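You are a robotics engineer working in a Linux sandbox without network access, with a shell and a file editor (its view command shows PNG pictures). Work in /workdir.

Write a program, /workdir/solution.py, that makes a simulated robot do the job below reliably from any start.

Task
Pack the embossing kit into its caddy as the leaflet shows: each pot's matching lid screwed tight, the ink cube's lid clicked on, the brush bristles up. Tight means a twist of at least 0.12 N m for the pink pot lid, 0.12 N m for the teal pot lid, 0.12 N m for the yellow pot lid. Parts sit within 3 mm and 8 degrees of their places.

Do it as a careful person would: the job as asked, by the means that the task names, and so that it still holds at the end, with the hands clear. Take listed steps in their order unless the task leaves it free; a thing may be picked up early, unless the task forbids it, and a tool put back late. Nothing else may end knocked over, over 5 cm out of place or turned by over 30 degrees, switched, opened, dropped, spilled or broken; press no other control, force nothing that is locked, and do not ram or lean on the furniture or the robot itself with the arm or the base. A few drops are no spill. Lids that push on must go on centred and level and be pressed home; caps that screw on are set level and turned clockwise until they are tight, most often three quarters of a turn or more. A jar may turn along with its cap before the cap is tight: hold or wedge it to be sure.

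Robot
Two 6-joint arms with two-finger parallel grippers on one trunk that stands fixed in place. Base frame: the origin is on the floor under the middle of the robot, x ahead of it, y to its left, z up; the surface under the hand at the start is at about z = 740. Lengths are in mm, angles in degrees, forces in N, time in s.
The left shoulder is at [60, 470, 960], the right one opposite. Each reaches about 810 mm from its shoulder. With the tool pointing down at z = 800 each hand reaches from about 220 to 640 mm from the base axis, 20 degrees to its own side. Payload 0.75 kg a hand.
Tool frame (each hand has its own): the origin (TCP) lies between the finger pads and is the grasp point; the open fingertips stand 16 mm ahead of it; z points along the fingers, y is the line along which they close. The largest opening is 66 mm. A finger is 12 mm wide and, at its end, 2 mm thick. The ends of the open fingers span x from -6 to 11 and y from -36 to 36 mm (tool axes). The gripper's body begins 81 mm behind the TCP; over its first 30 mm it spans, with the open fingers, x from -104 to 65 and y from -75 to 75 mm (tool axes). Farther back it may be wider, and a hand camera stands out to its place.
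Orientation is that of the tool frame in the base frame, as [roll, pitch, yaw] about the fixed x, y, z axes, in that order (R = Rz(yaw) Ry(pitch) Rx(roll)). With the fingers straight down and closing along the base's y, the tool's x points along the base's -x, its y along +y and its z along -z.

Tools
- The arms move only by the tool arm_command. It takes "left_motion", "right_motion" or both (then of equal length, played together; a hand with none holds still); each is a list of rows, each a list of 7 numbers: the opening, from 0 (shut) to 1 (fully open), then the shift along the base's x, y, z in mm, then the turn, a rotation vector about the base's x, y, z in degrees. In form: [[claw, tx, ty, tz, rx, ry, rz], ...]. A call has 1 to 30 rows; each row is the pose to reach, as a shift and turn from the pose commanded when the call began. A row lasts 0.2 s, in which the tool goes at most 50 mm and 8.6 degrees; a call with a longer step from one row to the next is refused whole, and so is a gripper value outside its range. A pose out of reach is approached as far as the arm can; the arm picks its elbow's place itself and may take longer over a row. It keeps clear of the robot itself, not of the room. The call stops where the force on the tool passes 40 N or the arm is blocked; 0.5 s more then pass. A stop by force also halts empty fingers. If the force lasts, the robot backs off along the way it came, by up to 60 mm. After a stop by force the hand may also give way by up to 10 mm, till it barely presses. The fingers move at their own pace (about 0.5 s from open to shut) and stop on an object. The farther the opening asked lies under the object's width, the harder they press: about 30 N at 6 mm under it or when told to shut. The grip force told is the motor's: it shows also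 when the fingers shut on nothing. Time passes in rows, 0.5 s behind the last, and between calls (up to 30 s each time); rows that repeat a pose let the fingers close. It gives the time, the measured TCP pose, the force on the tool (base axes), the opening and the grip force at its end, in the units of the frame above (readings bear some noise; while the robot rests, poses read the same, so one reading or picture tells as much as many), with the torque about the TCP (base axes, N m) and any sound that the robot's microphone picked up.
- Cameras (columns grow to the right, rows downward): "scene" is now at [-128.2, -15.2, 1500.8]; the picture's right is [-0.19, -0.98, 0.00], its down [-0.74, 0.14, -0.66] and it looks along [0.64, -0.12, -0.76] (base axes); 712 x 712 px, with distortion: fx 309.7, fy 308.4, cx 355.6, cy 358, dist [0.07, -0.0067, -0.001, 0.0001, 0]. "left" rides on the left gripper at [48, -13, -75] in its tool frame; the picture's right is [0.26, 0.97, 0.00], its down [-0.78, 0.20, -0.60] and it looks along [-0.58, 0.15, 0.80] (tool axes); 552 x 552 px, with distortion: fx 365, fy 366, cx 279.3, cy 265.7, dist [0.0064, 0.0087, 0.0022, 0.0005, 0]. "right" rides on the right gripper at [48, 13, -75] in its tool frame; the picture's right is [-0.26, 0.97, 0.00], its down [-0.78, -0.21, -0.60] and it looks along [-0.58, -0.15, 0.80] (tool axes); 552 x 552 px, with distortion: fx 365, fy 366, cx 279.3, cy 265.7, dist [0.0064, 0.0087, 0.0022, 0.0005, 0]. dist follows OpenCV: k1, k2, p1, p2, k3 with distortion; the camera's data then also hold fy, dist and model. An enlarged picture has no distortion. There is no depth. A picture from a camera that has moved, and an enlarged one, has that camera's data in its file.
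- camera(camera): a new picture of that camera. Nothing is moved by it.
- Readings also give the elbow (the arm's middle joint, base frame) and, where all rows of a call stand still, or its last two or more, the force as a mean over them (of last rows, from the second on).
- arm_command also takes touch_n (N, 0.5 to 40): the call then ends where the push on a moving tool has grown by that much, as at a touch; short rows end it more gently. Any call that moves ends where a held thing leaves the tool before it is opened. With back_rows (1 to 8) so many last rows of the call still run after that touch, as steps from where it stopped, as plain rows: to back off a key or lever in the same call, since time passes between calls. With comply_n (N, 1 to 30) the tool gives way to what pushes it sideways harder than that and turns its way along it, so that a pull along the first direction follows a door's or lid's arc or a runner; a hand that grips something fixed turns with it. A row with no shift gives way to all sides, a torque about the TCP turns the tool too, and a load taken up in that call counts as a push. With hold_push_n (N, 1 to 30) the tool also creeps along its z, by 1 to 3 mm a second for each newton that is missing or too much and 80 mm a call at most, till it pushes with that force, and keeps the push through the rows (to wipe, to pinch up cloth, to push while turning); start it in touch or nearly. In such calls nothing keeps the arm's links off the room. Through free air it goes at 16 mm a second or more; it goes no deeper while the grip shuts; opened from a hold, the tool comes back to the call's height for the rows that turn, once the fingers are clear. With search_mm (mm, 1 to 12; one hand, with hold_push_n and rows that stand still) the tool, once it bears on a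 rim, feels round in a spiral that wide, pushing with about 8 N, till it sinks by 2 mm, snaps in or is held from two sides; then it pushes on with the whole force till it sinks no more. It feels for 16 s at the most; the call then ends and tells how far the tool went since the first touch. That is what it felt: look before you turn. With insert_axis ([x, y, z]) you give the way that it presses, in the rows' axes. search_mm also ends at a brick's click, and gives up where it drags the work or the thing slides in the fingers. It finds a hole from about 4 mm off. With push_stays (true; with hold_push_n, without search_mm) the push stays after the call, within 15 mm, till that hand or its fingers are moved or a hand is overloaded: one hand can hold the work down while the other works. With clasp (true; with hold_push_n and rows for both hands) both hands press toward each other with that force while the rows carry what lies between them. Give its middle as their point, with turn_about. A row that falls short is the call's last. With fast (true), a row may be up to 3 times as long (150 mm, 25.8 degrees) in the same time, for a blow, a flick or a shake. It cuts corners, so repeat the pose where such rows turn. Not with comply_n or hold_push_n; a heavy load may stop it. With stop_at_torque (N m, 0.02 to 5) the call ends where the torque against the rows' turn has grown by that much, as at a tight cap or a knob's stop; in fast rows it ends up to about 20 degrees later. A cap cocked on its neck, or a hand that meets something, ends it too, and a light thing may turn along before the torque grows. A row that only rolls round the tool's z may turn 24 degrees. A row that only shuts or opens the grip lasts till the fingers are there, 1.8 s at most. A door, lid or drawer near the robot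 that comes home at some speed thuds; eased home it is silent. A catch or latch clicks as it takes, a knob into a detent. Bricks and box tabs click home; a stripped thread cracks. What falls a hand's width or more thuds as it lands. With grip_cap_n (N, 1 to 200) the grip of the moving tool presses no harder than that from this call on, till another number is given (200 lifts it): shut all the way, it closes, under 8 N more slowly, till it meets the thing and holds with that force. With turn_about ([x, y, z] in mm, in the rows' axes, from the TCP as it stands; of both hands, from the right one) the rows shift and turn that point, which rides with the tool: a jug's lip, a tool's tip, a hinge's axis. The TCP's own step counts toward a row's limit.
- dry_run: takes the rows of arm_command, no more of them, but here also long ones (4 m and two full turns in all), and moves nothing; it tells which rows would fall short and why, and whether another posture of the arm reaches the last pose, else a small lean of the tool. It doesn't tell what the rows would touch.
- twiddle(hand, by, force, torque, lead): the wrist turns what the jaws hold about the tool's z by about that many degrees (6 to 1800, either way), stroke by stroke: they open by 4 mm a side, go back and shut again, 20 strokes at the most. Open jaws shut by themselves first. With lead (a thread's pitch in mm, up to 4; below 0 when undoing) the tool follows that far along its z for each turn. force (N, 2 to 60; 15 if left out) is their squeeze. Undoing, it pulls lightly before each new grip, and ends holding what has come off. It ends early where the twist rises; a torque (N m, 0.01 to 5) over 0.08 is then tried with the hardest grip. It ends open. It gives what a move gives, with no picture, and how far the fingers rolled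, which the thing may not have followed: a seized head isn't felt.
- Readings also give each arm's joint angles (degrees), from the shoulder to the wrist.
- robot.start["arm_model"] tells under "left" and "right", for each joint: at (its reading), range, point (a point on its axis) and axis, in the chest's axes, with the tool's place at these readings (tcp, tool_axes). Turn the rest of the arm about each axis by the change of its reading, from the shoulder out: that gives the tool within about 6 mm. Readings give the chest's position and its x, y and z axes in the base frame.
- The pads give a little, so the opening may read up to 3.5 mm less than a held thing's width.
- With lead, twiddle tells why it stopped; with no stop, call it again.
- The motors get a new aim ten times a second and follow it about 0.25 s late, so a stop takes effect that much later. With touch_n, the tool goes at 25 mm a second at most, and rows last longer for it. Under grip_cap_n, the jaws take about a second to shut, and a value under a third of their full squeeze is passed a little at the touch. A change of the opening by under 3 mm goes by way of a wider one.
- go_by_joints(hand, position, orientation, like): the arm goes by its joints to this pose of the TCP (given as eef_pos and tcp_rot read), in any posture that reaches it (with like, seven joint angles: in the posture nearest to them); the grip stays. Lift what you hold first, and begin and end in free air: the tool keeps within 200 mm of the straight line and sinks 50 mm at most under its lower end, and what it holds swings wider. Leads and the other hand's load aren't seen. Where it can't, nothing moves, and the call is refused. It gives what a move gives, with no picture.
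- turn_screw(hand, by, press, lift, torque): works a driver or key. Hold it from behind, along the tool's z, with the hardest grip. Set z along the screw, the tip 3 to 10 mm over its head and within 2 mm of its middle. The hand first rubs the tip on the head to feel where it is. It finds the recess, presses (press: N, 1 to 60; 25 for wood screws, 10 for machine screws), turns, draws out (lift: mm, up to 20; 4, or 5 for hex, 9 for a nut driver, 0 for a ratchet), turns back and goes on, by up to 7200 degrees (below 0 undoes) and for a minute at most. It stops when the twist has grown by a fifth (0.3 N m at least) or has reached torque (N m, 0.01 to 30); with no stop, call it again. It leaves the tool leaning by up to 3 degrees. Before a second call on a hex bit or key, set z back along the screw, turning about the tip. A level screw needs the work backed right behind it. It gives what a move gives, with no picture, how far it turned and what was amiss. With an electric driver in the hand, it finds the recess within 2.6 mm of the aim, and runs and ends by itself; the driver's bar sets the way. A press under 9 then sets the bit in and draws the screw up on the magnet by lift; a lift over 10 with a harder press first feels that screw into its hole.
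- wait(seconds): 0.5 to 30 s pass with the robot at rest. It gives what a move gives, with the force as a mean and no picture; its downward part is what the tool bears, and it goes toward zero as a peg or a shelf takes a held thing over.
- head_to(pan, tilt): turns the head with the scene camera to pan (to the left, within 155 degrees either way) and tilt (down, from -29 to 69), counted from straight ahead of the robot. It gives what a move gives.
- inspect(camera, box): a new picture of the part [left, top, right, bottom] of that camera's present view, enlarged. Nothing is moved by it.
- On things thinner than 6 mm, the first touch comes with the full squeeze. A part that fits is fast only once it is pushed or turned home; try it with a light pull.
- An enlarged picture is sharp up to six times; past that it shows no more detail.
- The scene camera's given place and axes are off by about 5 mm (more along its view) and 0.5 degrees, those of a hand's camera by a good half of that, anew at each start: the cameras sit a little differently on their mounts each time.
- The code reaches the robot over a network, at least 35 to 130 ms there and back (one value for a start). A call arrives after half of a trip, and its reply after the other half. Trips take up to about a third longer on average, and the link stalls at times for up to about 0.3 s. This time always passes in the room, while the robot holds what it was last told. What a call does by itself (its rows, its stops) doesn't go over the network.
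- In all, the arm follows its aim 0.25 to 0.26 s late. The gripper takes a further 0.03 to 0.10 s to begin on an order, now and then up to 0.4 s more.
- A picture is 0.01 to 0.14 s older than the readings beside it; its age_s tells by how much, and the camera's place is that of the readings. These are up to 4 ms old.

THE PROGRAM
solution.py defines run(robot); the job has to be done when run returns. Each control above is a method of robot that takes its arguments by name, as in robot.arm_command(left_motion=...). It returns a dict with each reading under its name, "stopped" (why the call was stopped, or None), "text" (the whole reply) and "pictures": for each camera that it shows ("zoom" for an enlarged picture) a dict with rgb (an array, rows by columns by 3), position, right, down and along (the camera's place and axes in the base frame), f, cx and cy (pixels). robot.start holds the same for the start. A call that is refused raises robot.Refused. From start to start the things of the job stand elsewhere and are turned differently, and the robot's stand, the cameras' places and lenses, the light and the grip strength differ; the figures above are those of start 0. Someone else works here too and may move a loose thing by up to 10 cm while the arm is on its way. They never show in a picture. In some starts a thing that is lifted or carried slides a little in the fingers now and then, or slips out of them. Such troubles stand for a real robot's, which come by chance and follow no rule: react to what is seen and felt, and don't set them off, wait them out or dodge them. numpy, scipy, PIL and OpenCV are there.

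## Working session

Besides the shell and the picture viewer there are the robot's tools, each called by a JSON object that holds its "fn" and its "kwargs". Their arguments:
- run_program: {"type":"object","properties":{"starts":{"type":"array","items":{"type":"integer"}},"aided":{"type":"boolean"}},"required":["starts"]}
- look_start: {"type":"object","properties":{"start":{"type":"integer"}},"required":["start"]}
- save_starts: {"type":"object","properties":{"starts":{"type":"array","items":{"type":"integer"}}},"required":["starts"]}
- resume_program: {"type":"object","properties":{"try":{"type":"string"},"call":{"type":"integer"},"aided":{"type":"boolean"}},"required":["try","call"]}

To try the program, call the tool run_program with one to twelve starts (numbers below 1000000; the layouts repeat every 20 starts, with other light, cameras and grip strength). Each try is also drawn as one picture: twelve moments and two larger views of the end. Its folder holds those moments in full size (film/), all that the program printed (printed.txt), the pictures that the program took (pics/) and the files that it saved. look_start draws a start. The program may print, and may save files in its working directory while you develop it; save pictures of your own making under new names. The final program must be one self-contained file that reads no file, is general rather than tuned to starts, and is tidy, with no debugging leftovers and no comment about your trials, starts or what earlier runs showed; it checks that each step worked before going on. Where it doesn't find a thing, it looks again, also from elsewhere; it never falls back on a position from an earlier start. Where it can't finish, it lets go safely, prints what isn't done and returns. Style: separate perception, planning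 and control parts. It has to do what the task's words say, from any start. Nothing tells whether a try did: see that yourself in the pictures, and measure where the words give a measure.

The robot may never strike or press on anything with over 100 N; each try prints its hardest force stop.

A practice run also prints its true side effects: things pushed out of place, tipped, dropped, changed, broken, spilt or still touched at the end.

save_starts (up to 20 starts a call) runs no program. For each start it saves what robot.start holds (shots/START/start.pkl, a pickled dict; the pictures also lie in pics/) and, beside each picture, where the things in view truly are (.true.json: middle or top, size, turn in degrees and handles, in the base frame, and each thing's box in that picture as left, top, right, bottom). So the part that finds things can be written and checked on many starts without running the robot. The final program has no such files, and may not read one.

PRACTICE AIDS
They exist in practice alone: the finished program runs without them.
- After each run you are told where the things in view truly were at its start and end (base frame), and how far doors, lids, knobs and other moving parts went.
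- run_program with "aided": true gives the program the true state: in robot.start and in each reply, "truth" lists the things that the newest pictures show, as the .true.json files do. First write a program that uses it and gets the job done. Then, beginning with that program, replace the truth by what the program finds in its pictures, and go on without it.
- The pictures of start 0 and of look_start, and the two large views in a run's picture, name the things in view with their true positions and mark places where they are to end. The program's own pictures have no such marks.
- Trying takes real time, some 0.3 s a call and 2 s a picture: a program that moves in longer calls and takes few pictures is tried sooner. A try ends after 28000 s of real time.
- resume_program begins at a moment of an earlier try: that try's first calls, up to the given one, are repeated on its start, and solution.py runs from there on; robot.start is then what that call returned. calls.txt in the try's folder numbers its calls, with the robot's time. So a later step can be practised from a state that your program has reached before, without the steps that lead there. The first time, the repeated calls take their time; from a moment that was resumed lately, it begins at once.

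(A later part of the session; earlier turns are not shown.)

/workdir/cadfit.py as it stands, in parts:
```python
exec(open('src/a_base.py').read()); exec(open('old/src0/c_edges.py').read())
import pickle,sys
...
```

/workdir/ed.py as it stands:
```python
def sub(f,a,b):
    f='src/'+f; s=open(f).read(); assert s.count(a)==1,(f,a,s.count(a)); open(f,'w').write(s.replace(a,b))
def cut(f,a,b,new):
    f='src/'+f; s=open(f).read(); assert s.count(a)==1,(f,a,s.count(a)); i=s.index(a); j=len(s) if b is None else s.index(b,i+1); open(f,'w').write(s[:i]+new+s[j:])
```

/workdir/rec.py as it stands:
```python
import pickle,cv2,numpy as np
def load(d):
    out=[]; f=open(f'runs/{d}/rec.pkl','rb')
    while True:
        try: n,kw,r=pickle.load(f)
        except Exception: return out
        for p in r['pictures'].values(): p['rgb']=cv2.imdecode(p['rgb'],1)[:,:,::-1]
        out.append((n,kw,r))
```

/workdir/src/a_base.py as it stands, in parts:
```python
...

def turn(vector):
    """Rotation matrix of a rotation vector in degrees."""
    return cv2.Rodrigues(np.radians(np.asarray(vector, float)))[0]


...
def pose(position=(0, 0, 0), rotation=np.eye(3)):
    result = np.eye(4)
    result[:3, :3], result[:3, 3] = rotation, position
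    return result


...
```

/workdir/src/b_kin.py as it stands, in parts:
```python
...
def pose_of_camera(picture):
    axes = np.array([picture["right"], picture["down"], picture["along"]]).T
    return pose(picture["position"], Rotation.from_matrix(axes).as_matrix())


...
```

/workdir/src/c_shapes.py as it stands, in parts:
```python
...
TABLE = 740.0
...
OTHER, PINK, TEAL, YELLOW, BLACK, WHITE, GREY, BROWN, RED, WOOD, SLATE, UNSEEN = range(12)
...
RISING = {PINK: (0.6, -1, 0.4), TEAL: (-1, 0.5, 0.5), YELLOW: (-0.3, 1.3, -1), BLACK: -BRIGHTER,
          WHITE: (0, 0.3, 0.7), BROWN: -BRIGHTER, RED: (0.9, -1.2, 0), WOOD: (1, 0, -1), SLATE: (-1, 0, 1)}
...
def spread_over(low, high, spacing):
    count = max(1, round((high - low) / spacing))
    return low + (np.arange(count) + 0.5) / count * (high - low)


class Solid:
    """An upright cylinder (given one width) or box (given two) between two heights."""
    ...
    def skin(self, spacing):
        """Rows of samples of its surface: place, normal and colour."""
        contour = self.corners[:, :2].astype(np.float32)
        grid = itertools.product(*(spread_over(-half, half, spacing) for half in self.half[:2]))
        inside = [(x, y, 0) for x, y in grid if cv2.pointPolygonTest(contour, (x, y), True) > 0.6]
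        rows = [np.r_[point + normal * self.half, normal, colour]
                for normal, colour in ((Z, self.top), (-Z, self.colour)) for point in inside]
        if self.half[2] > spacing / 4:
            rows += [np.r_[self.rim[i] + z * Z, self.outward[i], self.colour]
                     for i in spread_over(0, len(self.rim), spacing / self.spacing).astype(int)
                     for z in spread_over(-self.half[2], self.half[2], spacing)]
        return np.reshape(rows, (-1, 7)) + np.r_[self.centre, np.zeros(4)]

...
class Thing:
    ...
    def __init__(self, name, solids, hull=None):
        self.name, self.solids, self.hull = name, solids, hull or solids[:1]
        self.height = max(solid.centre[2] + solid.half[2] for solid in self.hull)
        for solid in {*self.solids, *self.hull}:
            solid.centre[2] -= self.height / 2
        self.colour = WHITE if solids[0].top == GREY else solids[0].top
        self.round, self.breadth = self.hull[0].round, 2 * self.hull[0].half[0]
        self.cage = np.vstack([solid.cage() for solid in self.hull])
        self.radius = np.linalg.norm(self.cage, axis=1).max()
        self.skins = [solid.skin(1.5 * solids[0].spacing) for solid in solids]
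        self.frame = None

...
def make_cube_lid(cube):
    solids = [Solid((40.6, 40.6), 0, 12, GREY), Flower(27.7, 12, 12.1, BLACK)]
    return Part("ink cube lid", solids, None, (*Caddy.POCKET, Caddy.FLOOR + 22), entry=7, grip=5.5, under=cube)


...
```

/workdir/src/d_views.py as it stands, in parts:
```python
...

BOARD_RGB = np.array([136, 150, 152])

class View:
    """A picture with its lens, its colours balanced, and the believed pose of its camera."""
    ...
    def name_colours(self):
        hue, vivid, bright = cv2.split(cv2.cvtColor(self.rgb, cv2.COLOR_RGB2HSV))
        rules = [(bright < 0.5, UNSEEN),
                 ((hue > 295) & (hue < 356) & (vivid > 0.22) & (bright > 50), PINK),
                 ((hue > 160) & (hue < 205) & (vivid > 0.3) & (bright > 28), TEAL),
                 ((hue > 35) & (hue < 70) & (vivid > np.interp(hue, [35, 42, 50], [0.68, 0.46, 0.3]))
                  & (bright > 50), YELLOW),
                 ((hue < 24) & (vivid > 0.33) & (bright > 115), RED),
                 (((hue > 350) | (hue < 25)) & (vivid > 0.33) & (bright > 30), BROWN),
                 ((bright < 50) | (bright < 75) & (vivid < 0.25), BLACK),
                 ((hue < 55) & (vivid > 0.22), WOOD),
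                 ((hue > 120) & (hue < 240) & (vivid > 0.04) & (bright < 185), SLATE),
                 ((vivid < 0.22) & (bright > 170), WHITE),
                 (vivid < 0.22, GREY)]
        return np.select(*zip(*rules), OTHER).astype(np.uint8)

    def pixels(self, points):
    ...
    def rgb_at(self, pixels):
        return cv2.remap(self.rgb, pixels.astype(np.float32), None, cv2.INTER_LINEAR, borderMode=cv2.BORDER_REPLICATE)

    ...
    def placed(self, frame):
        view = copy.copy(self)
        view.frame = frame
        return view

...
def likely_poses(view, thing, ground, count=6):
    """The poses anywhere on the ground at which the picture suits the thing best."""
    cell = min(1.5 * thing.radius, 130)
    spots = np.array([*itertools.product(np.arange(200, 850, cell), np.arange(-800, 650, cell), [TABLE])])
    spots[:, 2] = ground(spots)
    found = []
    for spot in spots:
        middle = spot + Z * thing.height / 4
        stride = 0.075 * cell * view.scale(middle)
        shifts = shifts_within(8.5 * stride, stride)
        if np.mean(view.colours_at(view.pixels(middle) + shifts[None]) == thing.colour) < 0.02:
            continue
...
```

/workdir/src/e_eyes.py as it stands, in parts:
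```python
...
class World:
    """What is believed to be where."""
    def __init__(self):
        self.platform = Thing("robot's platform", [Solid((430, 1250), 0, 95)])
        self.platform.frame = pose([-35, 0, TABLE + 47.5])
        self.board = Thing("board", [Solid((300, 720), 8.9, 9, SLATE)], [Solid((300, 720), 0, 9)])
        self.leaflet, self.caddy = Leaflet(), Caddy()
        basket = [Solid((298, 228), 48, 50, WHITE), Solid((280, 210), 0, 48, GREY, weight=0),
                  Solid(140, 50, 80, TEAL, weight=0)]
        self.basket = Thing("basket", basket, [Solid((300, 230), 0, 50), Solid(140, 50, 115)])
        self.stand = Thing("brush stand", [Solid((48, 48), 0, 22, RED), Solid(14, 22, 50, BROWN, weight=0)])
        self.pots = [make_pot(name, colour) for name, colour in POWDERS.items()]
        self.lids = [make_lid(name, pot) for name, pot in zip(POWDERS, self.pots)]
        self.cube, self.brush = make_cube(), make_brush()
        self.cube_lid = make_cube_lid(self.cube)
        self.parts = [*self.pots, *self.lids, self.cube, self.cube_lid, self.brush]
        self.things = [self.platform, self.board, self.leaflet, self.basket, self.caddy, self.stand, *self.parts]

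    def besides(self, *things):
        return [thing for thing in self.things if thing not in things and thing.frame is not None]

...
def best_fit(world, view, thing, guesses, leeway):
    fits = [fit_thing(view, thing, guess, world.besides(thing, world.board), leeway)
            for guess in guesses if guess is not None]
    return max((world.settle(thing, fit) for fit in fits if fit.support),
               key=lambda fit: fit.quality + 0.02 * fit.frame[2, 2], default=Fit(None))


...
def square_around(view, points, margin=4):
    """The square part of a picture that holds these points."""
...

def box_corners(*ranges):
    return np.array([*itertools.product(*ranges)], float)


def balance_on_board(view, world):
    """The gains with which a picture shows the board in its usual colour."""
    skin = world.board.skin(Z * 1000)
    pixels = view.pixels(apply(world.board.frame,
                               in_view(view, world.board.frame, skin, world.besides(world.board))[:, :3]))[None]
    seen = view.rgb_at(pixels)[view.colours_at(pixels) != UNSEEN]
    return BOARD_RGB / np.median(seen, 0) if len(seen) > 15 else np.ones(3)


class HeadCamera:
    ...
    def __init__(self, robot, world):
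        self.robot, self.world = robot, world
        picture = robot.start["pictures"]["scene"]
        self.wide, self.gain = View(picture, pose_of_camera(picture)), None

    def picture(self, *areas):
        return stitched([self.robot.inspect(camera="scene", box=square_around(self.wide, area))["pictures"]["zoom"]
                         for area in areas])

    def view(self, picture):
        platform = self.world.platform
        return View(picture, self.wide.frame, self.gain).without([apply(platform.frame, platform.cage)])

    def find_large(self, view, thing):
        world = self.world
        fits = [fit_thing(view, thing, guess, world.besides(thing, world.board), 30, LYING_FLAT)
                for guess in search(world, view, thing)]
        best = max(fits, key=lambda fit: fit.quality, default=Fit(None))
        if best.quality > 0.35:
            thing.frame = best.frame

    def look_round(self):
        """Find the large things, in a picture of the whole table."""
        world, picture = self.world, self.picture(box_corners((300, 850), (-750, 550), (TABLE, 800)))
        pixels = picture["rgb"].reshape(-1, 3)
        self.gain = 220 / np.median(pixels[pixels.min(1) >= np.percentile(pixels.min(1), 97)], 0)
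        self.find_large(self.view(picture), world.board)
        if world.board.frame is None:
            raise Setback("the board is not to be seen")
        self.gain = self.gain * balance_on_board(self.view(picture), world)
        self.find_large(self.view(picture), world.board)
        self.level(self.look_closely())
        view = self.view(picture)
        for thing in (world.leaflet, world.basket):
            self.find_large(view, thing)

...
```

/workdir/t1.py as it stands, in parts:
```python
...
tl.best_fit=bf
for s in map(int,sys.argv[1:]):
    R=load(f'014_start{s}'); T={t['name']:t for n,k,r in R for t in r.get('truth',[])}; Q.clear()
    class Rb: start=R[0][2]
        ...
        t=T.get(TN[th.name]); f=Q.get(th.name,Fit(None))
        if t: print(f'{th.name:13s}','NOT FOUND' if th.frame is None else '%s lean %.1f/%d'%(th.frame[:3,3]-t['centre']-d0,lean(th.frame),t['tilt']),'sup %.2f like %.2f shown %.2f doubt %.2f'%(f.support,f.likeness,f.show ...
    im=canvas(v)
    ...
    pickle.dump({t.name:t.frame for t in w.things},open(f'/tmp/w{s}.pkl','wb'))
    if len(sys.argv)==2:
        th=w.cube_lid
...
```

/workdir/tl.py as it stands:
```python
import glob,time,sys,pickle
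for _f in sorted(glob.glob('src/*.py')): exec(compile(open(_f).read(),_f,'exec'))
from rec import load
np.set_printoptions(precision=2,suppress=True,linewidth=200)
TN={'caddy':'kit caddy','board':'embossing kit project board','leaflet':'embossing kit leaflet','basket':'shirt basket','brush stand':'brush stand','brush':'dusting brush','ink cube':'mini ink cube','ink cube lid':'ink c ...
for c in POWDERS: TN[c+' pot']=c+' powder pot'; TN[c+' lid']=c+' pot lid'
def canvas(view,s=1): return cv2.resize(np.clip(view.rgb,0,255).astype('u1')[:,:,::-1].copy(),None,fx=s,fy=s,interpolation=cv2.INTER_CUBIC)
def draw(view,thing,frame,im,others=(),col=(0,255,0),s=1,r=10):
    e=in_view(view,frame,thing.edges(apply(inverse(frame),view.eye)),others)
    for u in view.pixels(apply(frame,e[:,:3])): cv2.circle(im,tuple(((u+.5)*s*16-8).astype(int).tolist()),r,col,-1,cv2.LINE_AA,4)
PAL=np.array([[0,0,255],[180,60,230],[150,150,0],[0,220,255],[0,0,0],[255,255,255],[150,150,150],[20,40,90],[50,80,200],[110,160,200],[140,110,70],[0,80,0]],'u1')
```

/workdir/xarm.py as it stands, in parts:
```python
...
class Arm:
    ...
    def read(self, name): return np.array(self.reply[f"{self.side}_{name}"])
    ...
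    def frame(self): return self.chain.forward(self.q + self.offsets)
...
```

View /workdir/v/s3.png

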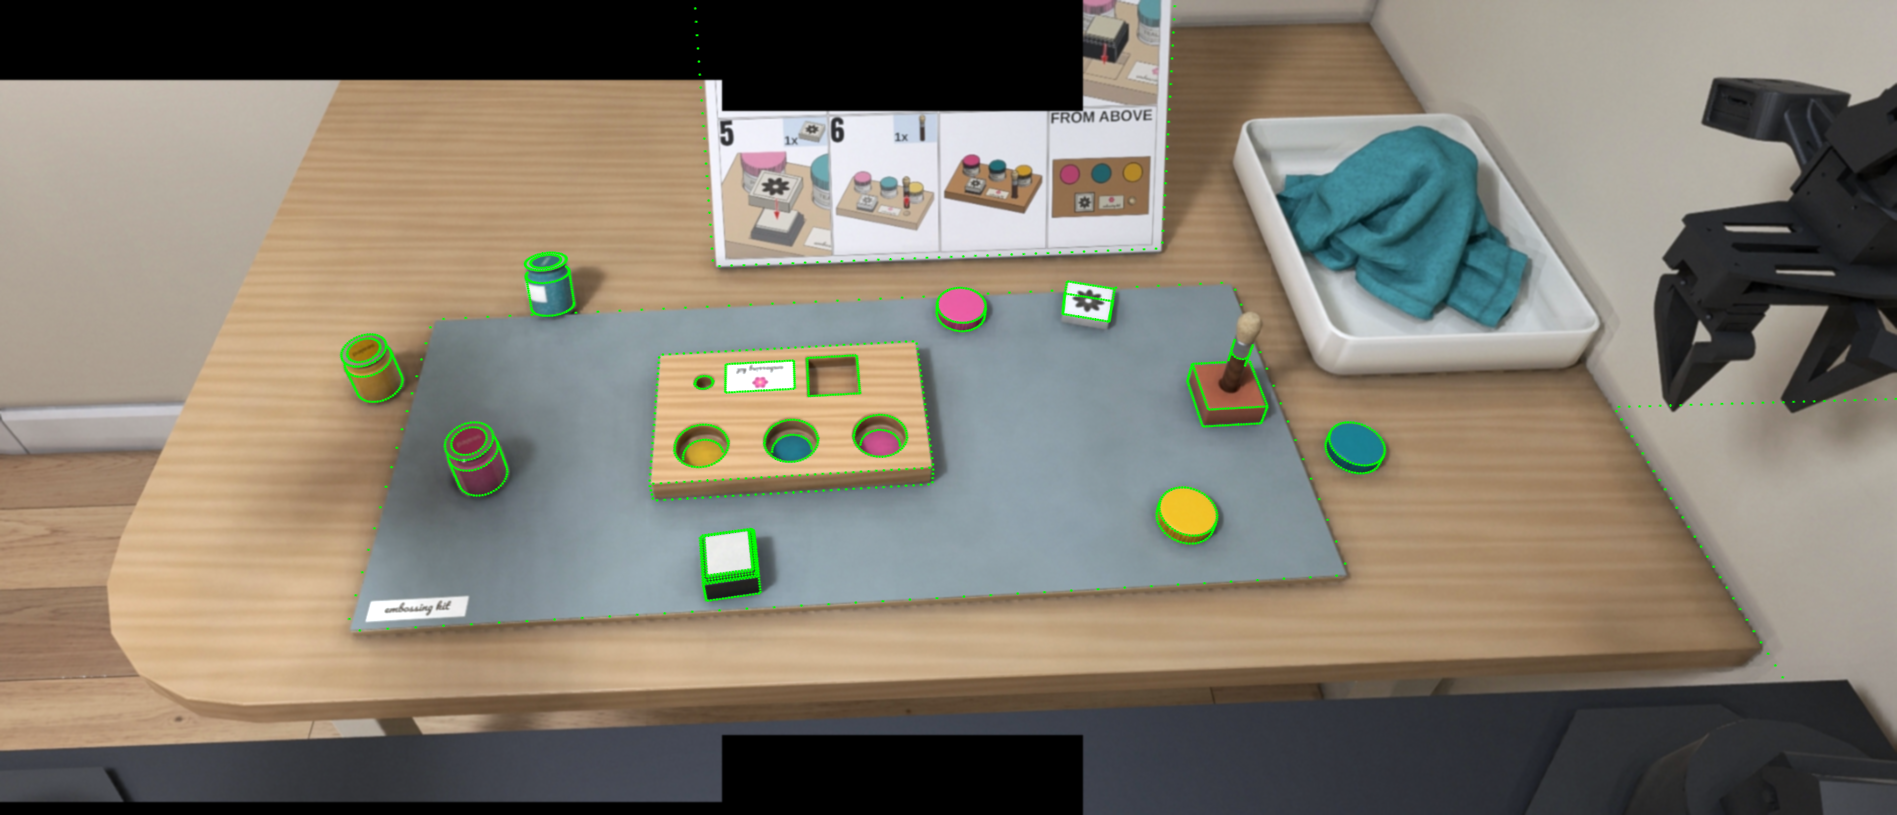

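```bash
cd /workdir && python3 - <<'E'
from ed import *
f='e_eyes.py'
cut(f,"        basket = [Solid","        self.basket",'''        basket = [Solid(150, 50, 70, TEAL, weight=0), Solid((298, 228), 48, 50, WHITE),
                  Solid((280, 210), 0, 48, GREY, weight=0)]
''')
sub(f,"0.02 * fit.frame[2, 2]","0.06 * fit.frame[2, 2]")
sub('c_shapes.py',"Solid((40.6, 40.6), 0, 12, GREY)","Solid((40.6, 40.6), 0, 12, GREY, top=WHITE)")
sub('c_shapes.py','''        self.colour = WHITE if solids[0].top == GREY else solids[0].top
        self.round, self.breadth = self.hull[0].round, 2 * self.hull[0].half[0]
''','''        self.colour, self.round, self.breadth = solids[0].top, self.hull[0].round, 2 * self.hull[0].half[0]
''')
sub('d_views.py',"(bright < 75) & (vivid < 0.25)","(bright < 90) & (vivid < 0.25)")
s=open('t1.py').read(); s=s[:s.index("    if len(sys.argv)==2")].replace("for s in map","rows=[]\nfor s in map").replace("if t: print","if t and (f.quality<.7 or th.frame is None or np.linalg.norm(th.frame[:3,3]-t['centre']-d0)>2.5 or t['tilt']): print")
s+='''    row=[]
    for th in w.parts:
        l,t,r,b=square_around(v.placed(v.frame),np.zeros((1,3))) if 0 else (lambda u:(u[0]-52,u[1]-52,u[0]+52,u[1]+52))(v.pixels(T[TN[th.name]]['centre']+d0).astype(int))
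        c=View(dict(rgb=v.rgb[t:b,l:r],f=v.focal[0],cx=v.centre[0]-l,cy=v.centre[1]-t),v.frame); a=canvas(c,2)
        if th.frame is not None: draw(c,th,th.frame,a,w.besides(th,w.board),s=2)
        row.append(np.vstack([a,cv2.resize(PAL[v.colours[t:b,l:r]],(208,80),interpolation=0)]))
    cv2.imwrite(f'v/r{s}.png',np.hstack(row))
'''
open('t1.py','w').write(s)
E
export OMP_NUM_THREADS=1; python3 t1.py 0 1 3 >/tmp/o1 & python3 t1.py 5 7 9 >/tmp/o2; wait; cat /tmp/o1 /tmp/o2; python3 -c "
import cv2,numpy as np;cv2.imwrite('v/m.png',np.vstack([cv2.imread(f'v/r{s}.png') for s in(0,1,3,5,7,9)]))"
```

```text
== 0 round 2.9 survey 17.4 cam [ 0.    0.    0.52 -0.41  0.27  0.  ]
board         [-1.08  0.35  0.5 ] lean 0.0/0 sup 0.00 like 0.00 shown 0.00 doubt 0.00
leaflet       [-22.09  -0.14   0.01] lean 63.0/0 sup 0.00 like 0.00 shown 0.00 doubt 0.00
teal pot      [-0.24 -0.48 -0.02] lean 0.0/0 sup 0.76 like 0.51 shown 1.00 doubt 0.01
yellow pot    [-2.17  1.04 -0.03] lean 89.9/90 sup 0.57 like 0.58 shown 1.00 doubt 0.00
== 1 round 2.5 survey 15.3 cam [0.   0.   0.31 0.52 0.06 0.  ]
board         [-0.45 -0.03  0.5 ] lean 0.0/0 sup 0.00 like 0.00 shown 0.00 doubt 0.00
teal pot      [ 0.36  0.12 -0.02] lean 0.0/0 sup 0.71 like 0.47 shown 1.00 doubt 0.00
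yellow pot    NOT FOUND sup 0.63 like 0.08 shown 1.00 doubt 0.01
== 3 round 2.7 survey 23.7 cam [ 0.    0.    1.74  0.36 -0.09 -0.  ]
board         [-1.38 -0.7   0.5 ] lean 0.0/0 sup 0.00 like 0.00 shown 0.00 doubt 0.00
pink pot      [-2.57 -0.23 -0.  ] lean 0.0/0 sup 0.86 like 0.83 shown 1.00 doubt 0.00
teal pot      [-2.01  0.8   0.87] lean 18.0/17 sup 0.81 like 0.63 shown 1.00 doubt 0.00
yellow pot    [-2.9   0.01 -0.02] lean 0.0/0 sup 0.83 like 0.37 shown 1.00 doubt 0.00Traceback (most recent call last):
  File "/workdir/t1.py", line 17, in <module>
    t0=time.time(); c0=H.wide.frame; H.look_round(); t1=time.time(); v=H.look_closely()
                                     ~~~~~~~~~~~~^^
  File "src/e_eyes.py", line 191, in look_round
    raise Setback("the board is not to be seen")
tl.Setback: the board is not to be seen
[ WARN:0@0.029] global loadsave.cpp:275 findDecoder imread_('v/r5.png'): can't open/read file: check file path/integrity
[ WARN:0@0.029] global loadsave.cpp:275 findDecoder imread_('v/r7.png'): can't open/read file: check file path/integrity
[ WARN:0@0.029] global loadsave.cpp:275 findDecoder imread_('v/r9.png'): can't open/read file: check file path/integrity
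Traceback (most recent call last):
  File "<string>", line 2, in <module>
    import cv2,numpy as np;cv2.imwrite('v/m.png',np.vstack([cv2.imread(f'v/r{s}.png') for s in(0,1,3,5,7,9)]))
                                                 ~~~~~~~~~^^^^^^^^^^^^^^^^^^^^^^^^^^^^^^^^^^^^^^^^^^^^^^^^^^^
ValueError: all the input arrays must have same number of dimensions, but the array at index 0 has 3 dimension(s) and the array at index 3 has 2 dimension(s)
```

View /workdir/v/m.png

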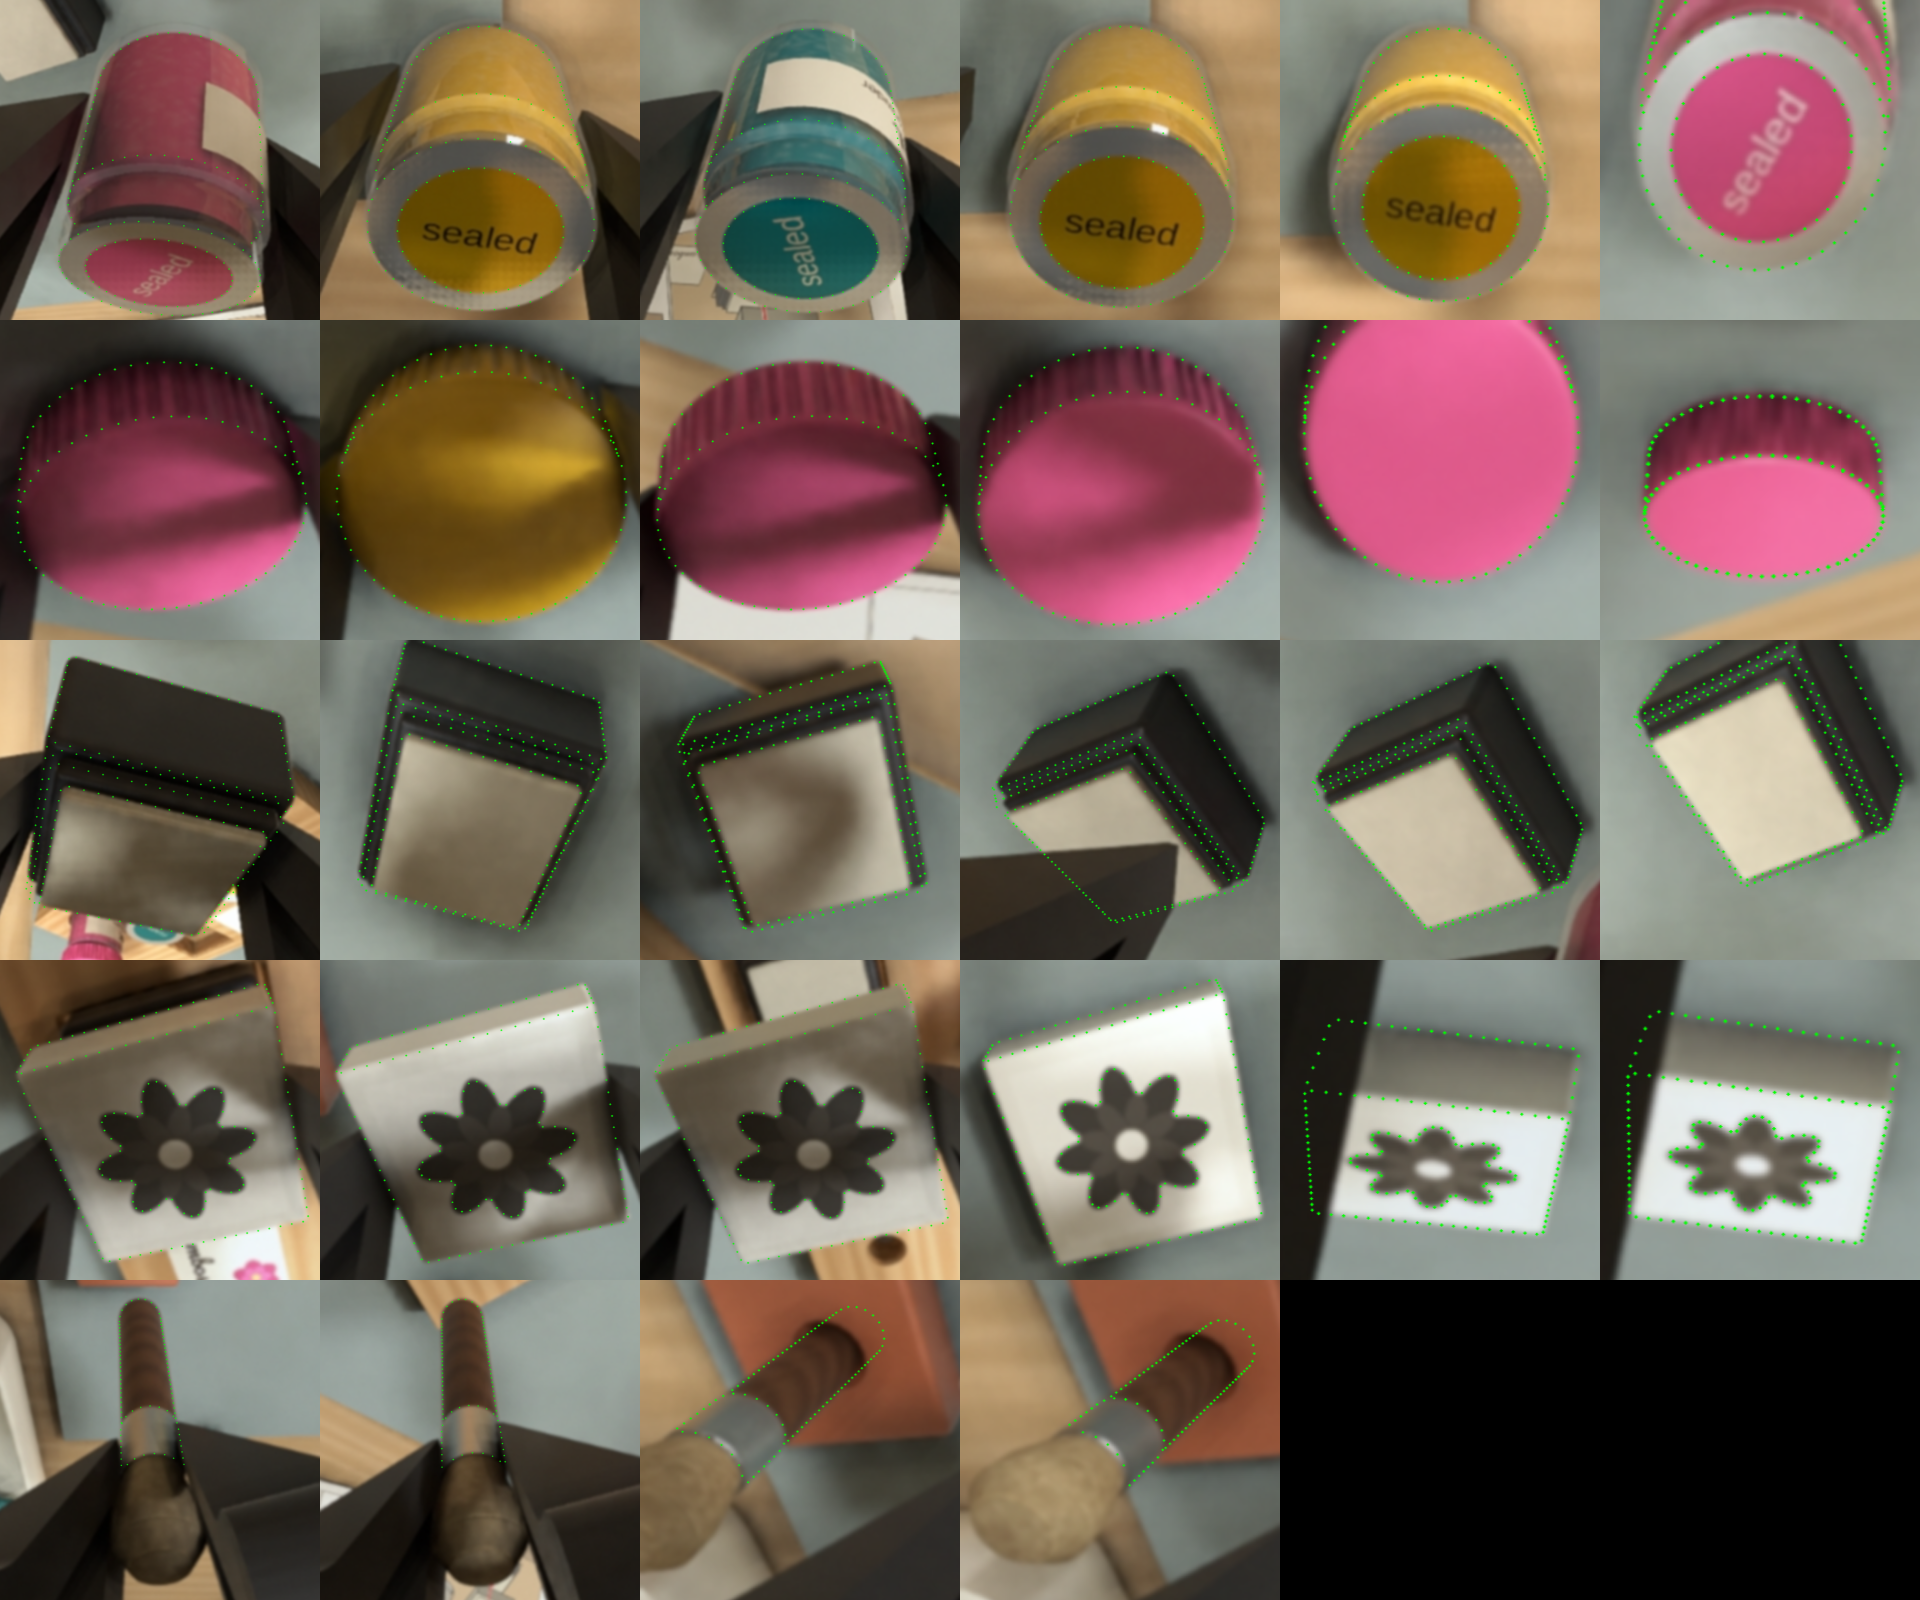

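```bash
cd /workdir && cat > /tmp/a.py <<'E'
import sys; sys.path.insert(0,'.')
from tl import *
import json
A=[]
for s in range(20):
    p=pickle.load(open(f'shots/{s}/start.pkl','rb'))['pictures']['scene']; v=View(p,pose_of_camera(p)); w=World()
    T={t['name']:t for t in json.load(open(f'shots/{s}/pics/000_scene.true.json'))['things']}; t=T[TN['board']]
    w.board.frame=pose(t['centre'],turn(Z*(t['yaw']+90))); g=balance_on_board(v,w)
    px=v.rgb_at(v.pixels(box_corners(range(300,850,10),range(-700,550,10),[TABLE]))[None])[0]; warm=px@[1,0,-1]
    wood=np.median(px[warm>=np.percentile(warm,70)],0); A.append(wood*g); print(s,g,wood*g,wood*g/(wood*g)[1])
print(np.mean(A,0))
E
python3 /tmp/a.py
```

```text
0 [1.13 1.18 1.36] [184.37 156.73 127.67] [1.18 1.   0.81]
1 [0.99 1.04 1.15] [187.01 160.31 127.47] [1.17 1.   0.8 ]
2 [1.21 1.36 1.6 ] [182.78 162.66 132.21] [1.12 1.   0.81]
3 [1.42 1.48 1.58] [192.92 164.33 126.34] [1.17 1.   0.77]
4 [1.31 1.37 1.52] [197.32 171.27 137.09] [1.15 1.   0.8 ]
5 [0.87 0.95 1.09] [187.56 167.43 133.54] [1.12 1.   0.8 ]
6 [1.05 1.18 1.31] [174.76 154.64 123.78] [1.13 1.   0.8 ]
7 [1.01 1.07 1.1 ] [192.95 167.55 133.66] [1.15 1.   0.8 ]
8 [0.87 0.92 0.99] [174.25 156.31 127.72] [1.11 1.   0.82]
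9 [1.07 1.12 1.26] [183.   158.94 129.63] [1.15 1.   0.82]
10 [1.12 1.18 1.29] [188.21 162.6  129.92] [1.16 1.   0.8 ]
11 [0.87 0.93 1.  ] [176.65 158.8  130.34] [1.11 1.   0.82]
12 [1.05 1.13 1.23] [185.26 163.6  130.3 ] [1.13 1.   0.8 ]
13 [1.03 1.07 1.26] [188.86 164.85 137.95] [1.15 1.   0.84]
14 [1.06 1.19 1.35] [188.58 166.64 132.94] [1.13 1.   0.8 ]
15 [1.04 1.18 1.37] [187.31 165.39 132.6 ] [1.13 1.   0.8 ]
16 [0.97 1.14 1.31] [179.26 156.59 123.73] [1.14 1.   0.79]
17 [1.21 1.28 1.38] [190.7  170.61 135.11] [1.12 1.   0.79]
18 [0.92 1.02 1.13] [185.54 166.62 139.5 ] [1.11 1.   0.84]
19 [0.92 1.04 1.18] [190.19 170.51 135.63] [1.12 1.   0.8 ]
[185.87 163.32 131.36]
```

```bash
cd /workdir && python3 - <<'E'
from ed import *
f='e_eyes.py'
cut(f,"        pixels = picture[\"rgb\"].reshape","        self.find_large(self.view(picture), world.board)\n        if","")
sub(f,"        self.wide, self.gain = View(picture, pose_of_camera(picture)), None\n","        self.wide = View(picture, pose_of_camera(picture))\n        self.gain = balance_on_table(self.wide)\n")
sub(f,"def balance_on_board",'''def balance_on_table(view):
    """The gains with which a picture shows the table's wood in its usual colour."""
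    seen = view.rgb_at(view.pixels(grid(range(300, 850, 10), range(-700, 550, 10), [TABLE]))[None])[0]
    warmth = seen @ RISING[WOOD]
    return TABLE_RGB / np.median(seen[warmth >= np.percentile(warmth, 70)], 0)


def balance_on_board''')
sub(f,'''def box_corners(*ranges):
    return np.array([*itertools.product(*ranges)], float)


''','')
sub('a_base.py','''def turn(vector):''','''def grid(*ranges):
    return np.array([*itertools.product(*ranges)], float)


def turn(vector):''')
sub('d_views.py',"BOARD_RGB = np.array([136, 150, 152])","BOARD_RGB, TABLE_RGB = np.array([136, 150, 152]), np.array([186, 163, 131])")
sub('d_views.py',"np.array([*itertools.product(np.arange(200, 850, cell), np.arange(-800, 650, cell), [TABLE])])","grid(np.arange(200, 850, cell), np.arange(-800, 650, cell), [TABLE])")
sub('c_shapes.py',"        grid = itertools.product(*(spread_over(-half, half, spacing) for half in self.half[:2]))\n        inside = [(x, y, 0) for x, y in grid if","        spots = grid(*(spread_over(-half, half, spacing) for half in self.half[:2]))\n        inside = [(x, y, 0) for x, y in spots if")
E
sed -i 's/box_corners/grid/g' src/e_eyes.py
export OMP_NUM_THREADS=1; python3 t1.py 0 1 3 >/tmp/o1 & python3 t1.py 5 7 9 >/tmp/o2; wait; cat /tmp/o2 | grep -v ^board; python3 -c "
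import cv2,numpy as np;cv2.imwrite('v/m.png',np.vstack([cv2.imread(f'v/r{s}.png') for s in(0,1,3,5,7,9)]))"
```

```text
== 5 round 2.7 survey 30.3 cam [ 0.    0.   -3.61  0.06  0.62  0.  ]
leaflet       [-19.92   0.2   -0.1 ] lean 63.0/0 sup 0.00 like 0.00 shown 0.00 doubt 0.00
basket        NOT FOUND sup 0.00 like 0.00 shown 0.00 doubt 0.00
teal lid      [-0.46  0.17  5.37] lean 18.2/0 sup 0.83 like 0.85 shown 1.00 doubt 0.02
ink cube lid  [-0.56  0.07 -0.27] lean 11.6/12 sup 0.98 like 0.67 shown 1.00 doubt 0.00
brush         [-0.5  -0.03 -1.29] lean 0.1/0 sup 0.82 like 0.37 shown 0.54 doubt 0.00
== 7 round 3.2 survey 24.7 cam [0.   0.   0.1  0.35 0.3  0.  ]
leaflet       [-36.9    8.    14.13] lean 63.0/0 sup 0.00 like 0.00 shown 0.00 doubt 0.00
pink pot      [-3.36  0.74  0.  ] lean 0.0/0 sup 0.85 like 0.82 shown 1.00 doubt 0.00
teal pot      [-3.59 -0.59 -0.02] lean 0.1/0 sup 0.76 like 0.68 shown 1.00 doubt 0.00
yellow pot    [-3.93 -0.41 -0.01] lean 0.0/0 sup 0.82 like 0.56 shown 1.00 doubt 0.00
ink cube      [-3.7   1.34 -0.58] lean 15.5/17 sup 0.84 like 0.94 shown 1.00 doubt 0.01
ink cube lid  [   6.1  1049.86   14.32] lean 89.9/0 sup 0.63 like 0.99 shown 0.99 doubt 0.00
== 9 round 3.8 survey 20.8 cam [ 0.    0.   -0.99  0.73 -0.36  0.  ]
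leaflet       [-20.17   4.3   -0.08] lean 62.9/0 sup 0.00 like 0.00 shown 0.00 doubt 0.00
basket        [-14.47  13.89  45.3 ] lean 0.1/0 sup 0.00 like 0.00 shown 0.00 doubt 0.00
pink pot      [-2.55 -0.87 -0.09] lean 90.0/90 sup 0.69 like 0.46 shown 1.00 doubt 0.01
teal pot      [-2.7   0.24 -0.01] lean 0.0/0 sup 0.82 like 0.54 shown 1.00 doubt 0.00
yellow pot    [-2.62  0.92  0.  ] lean 0.0/0 sup 0.83 like 0.64 shown 1.00 doubt 0.00
```

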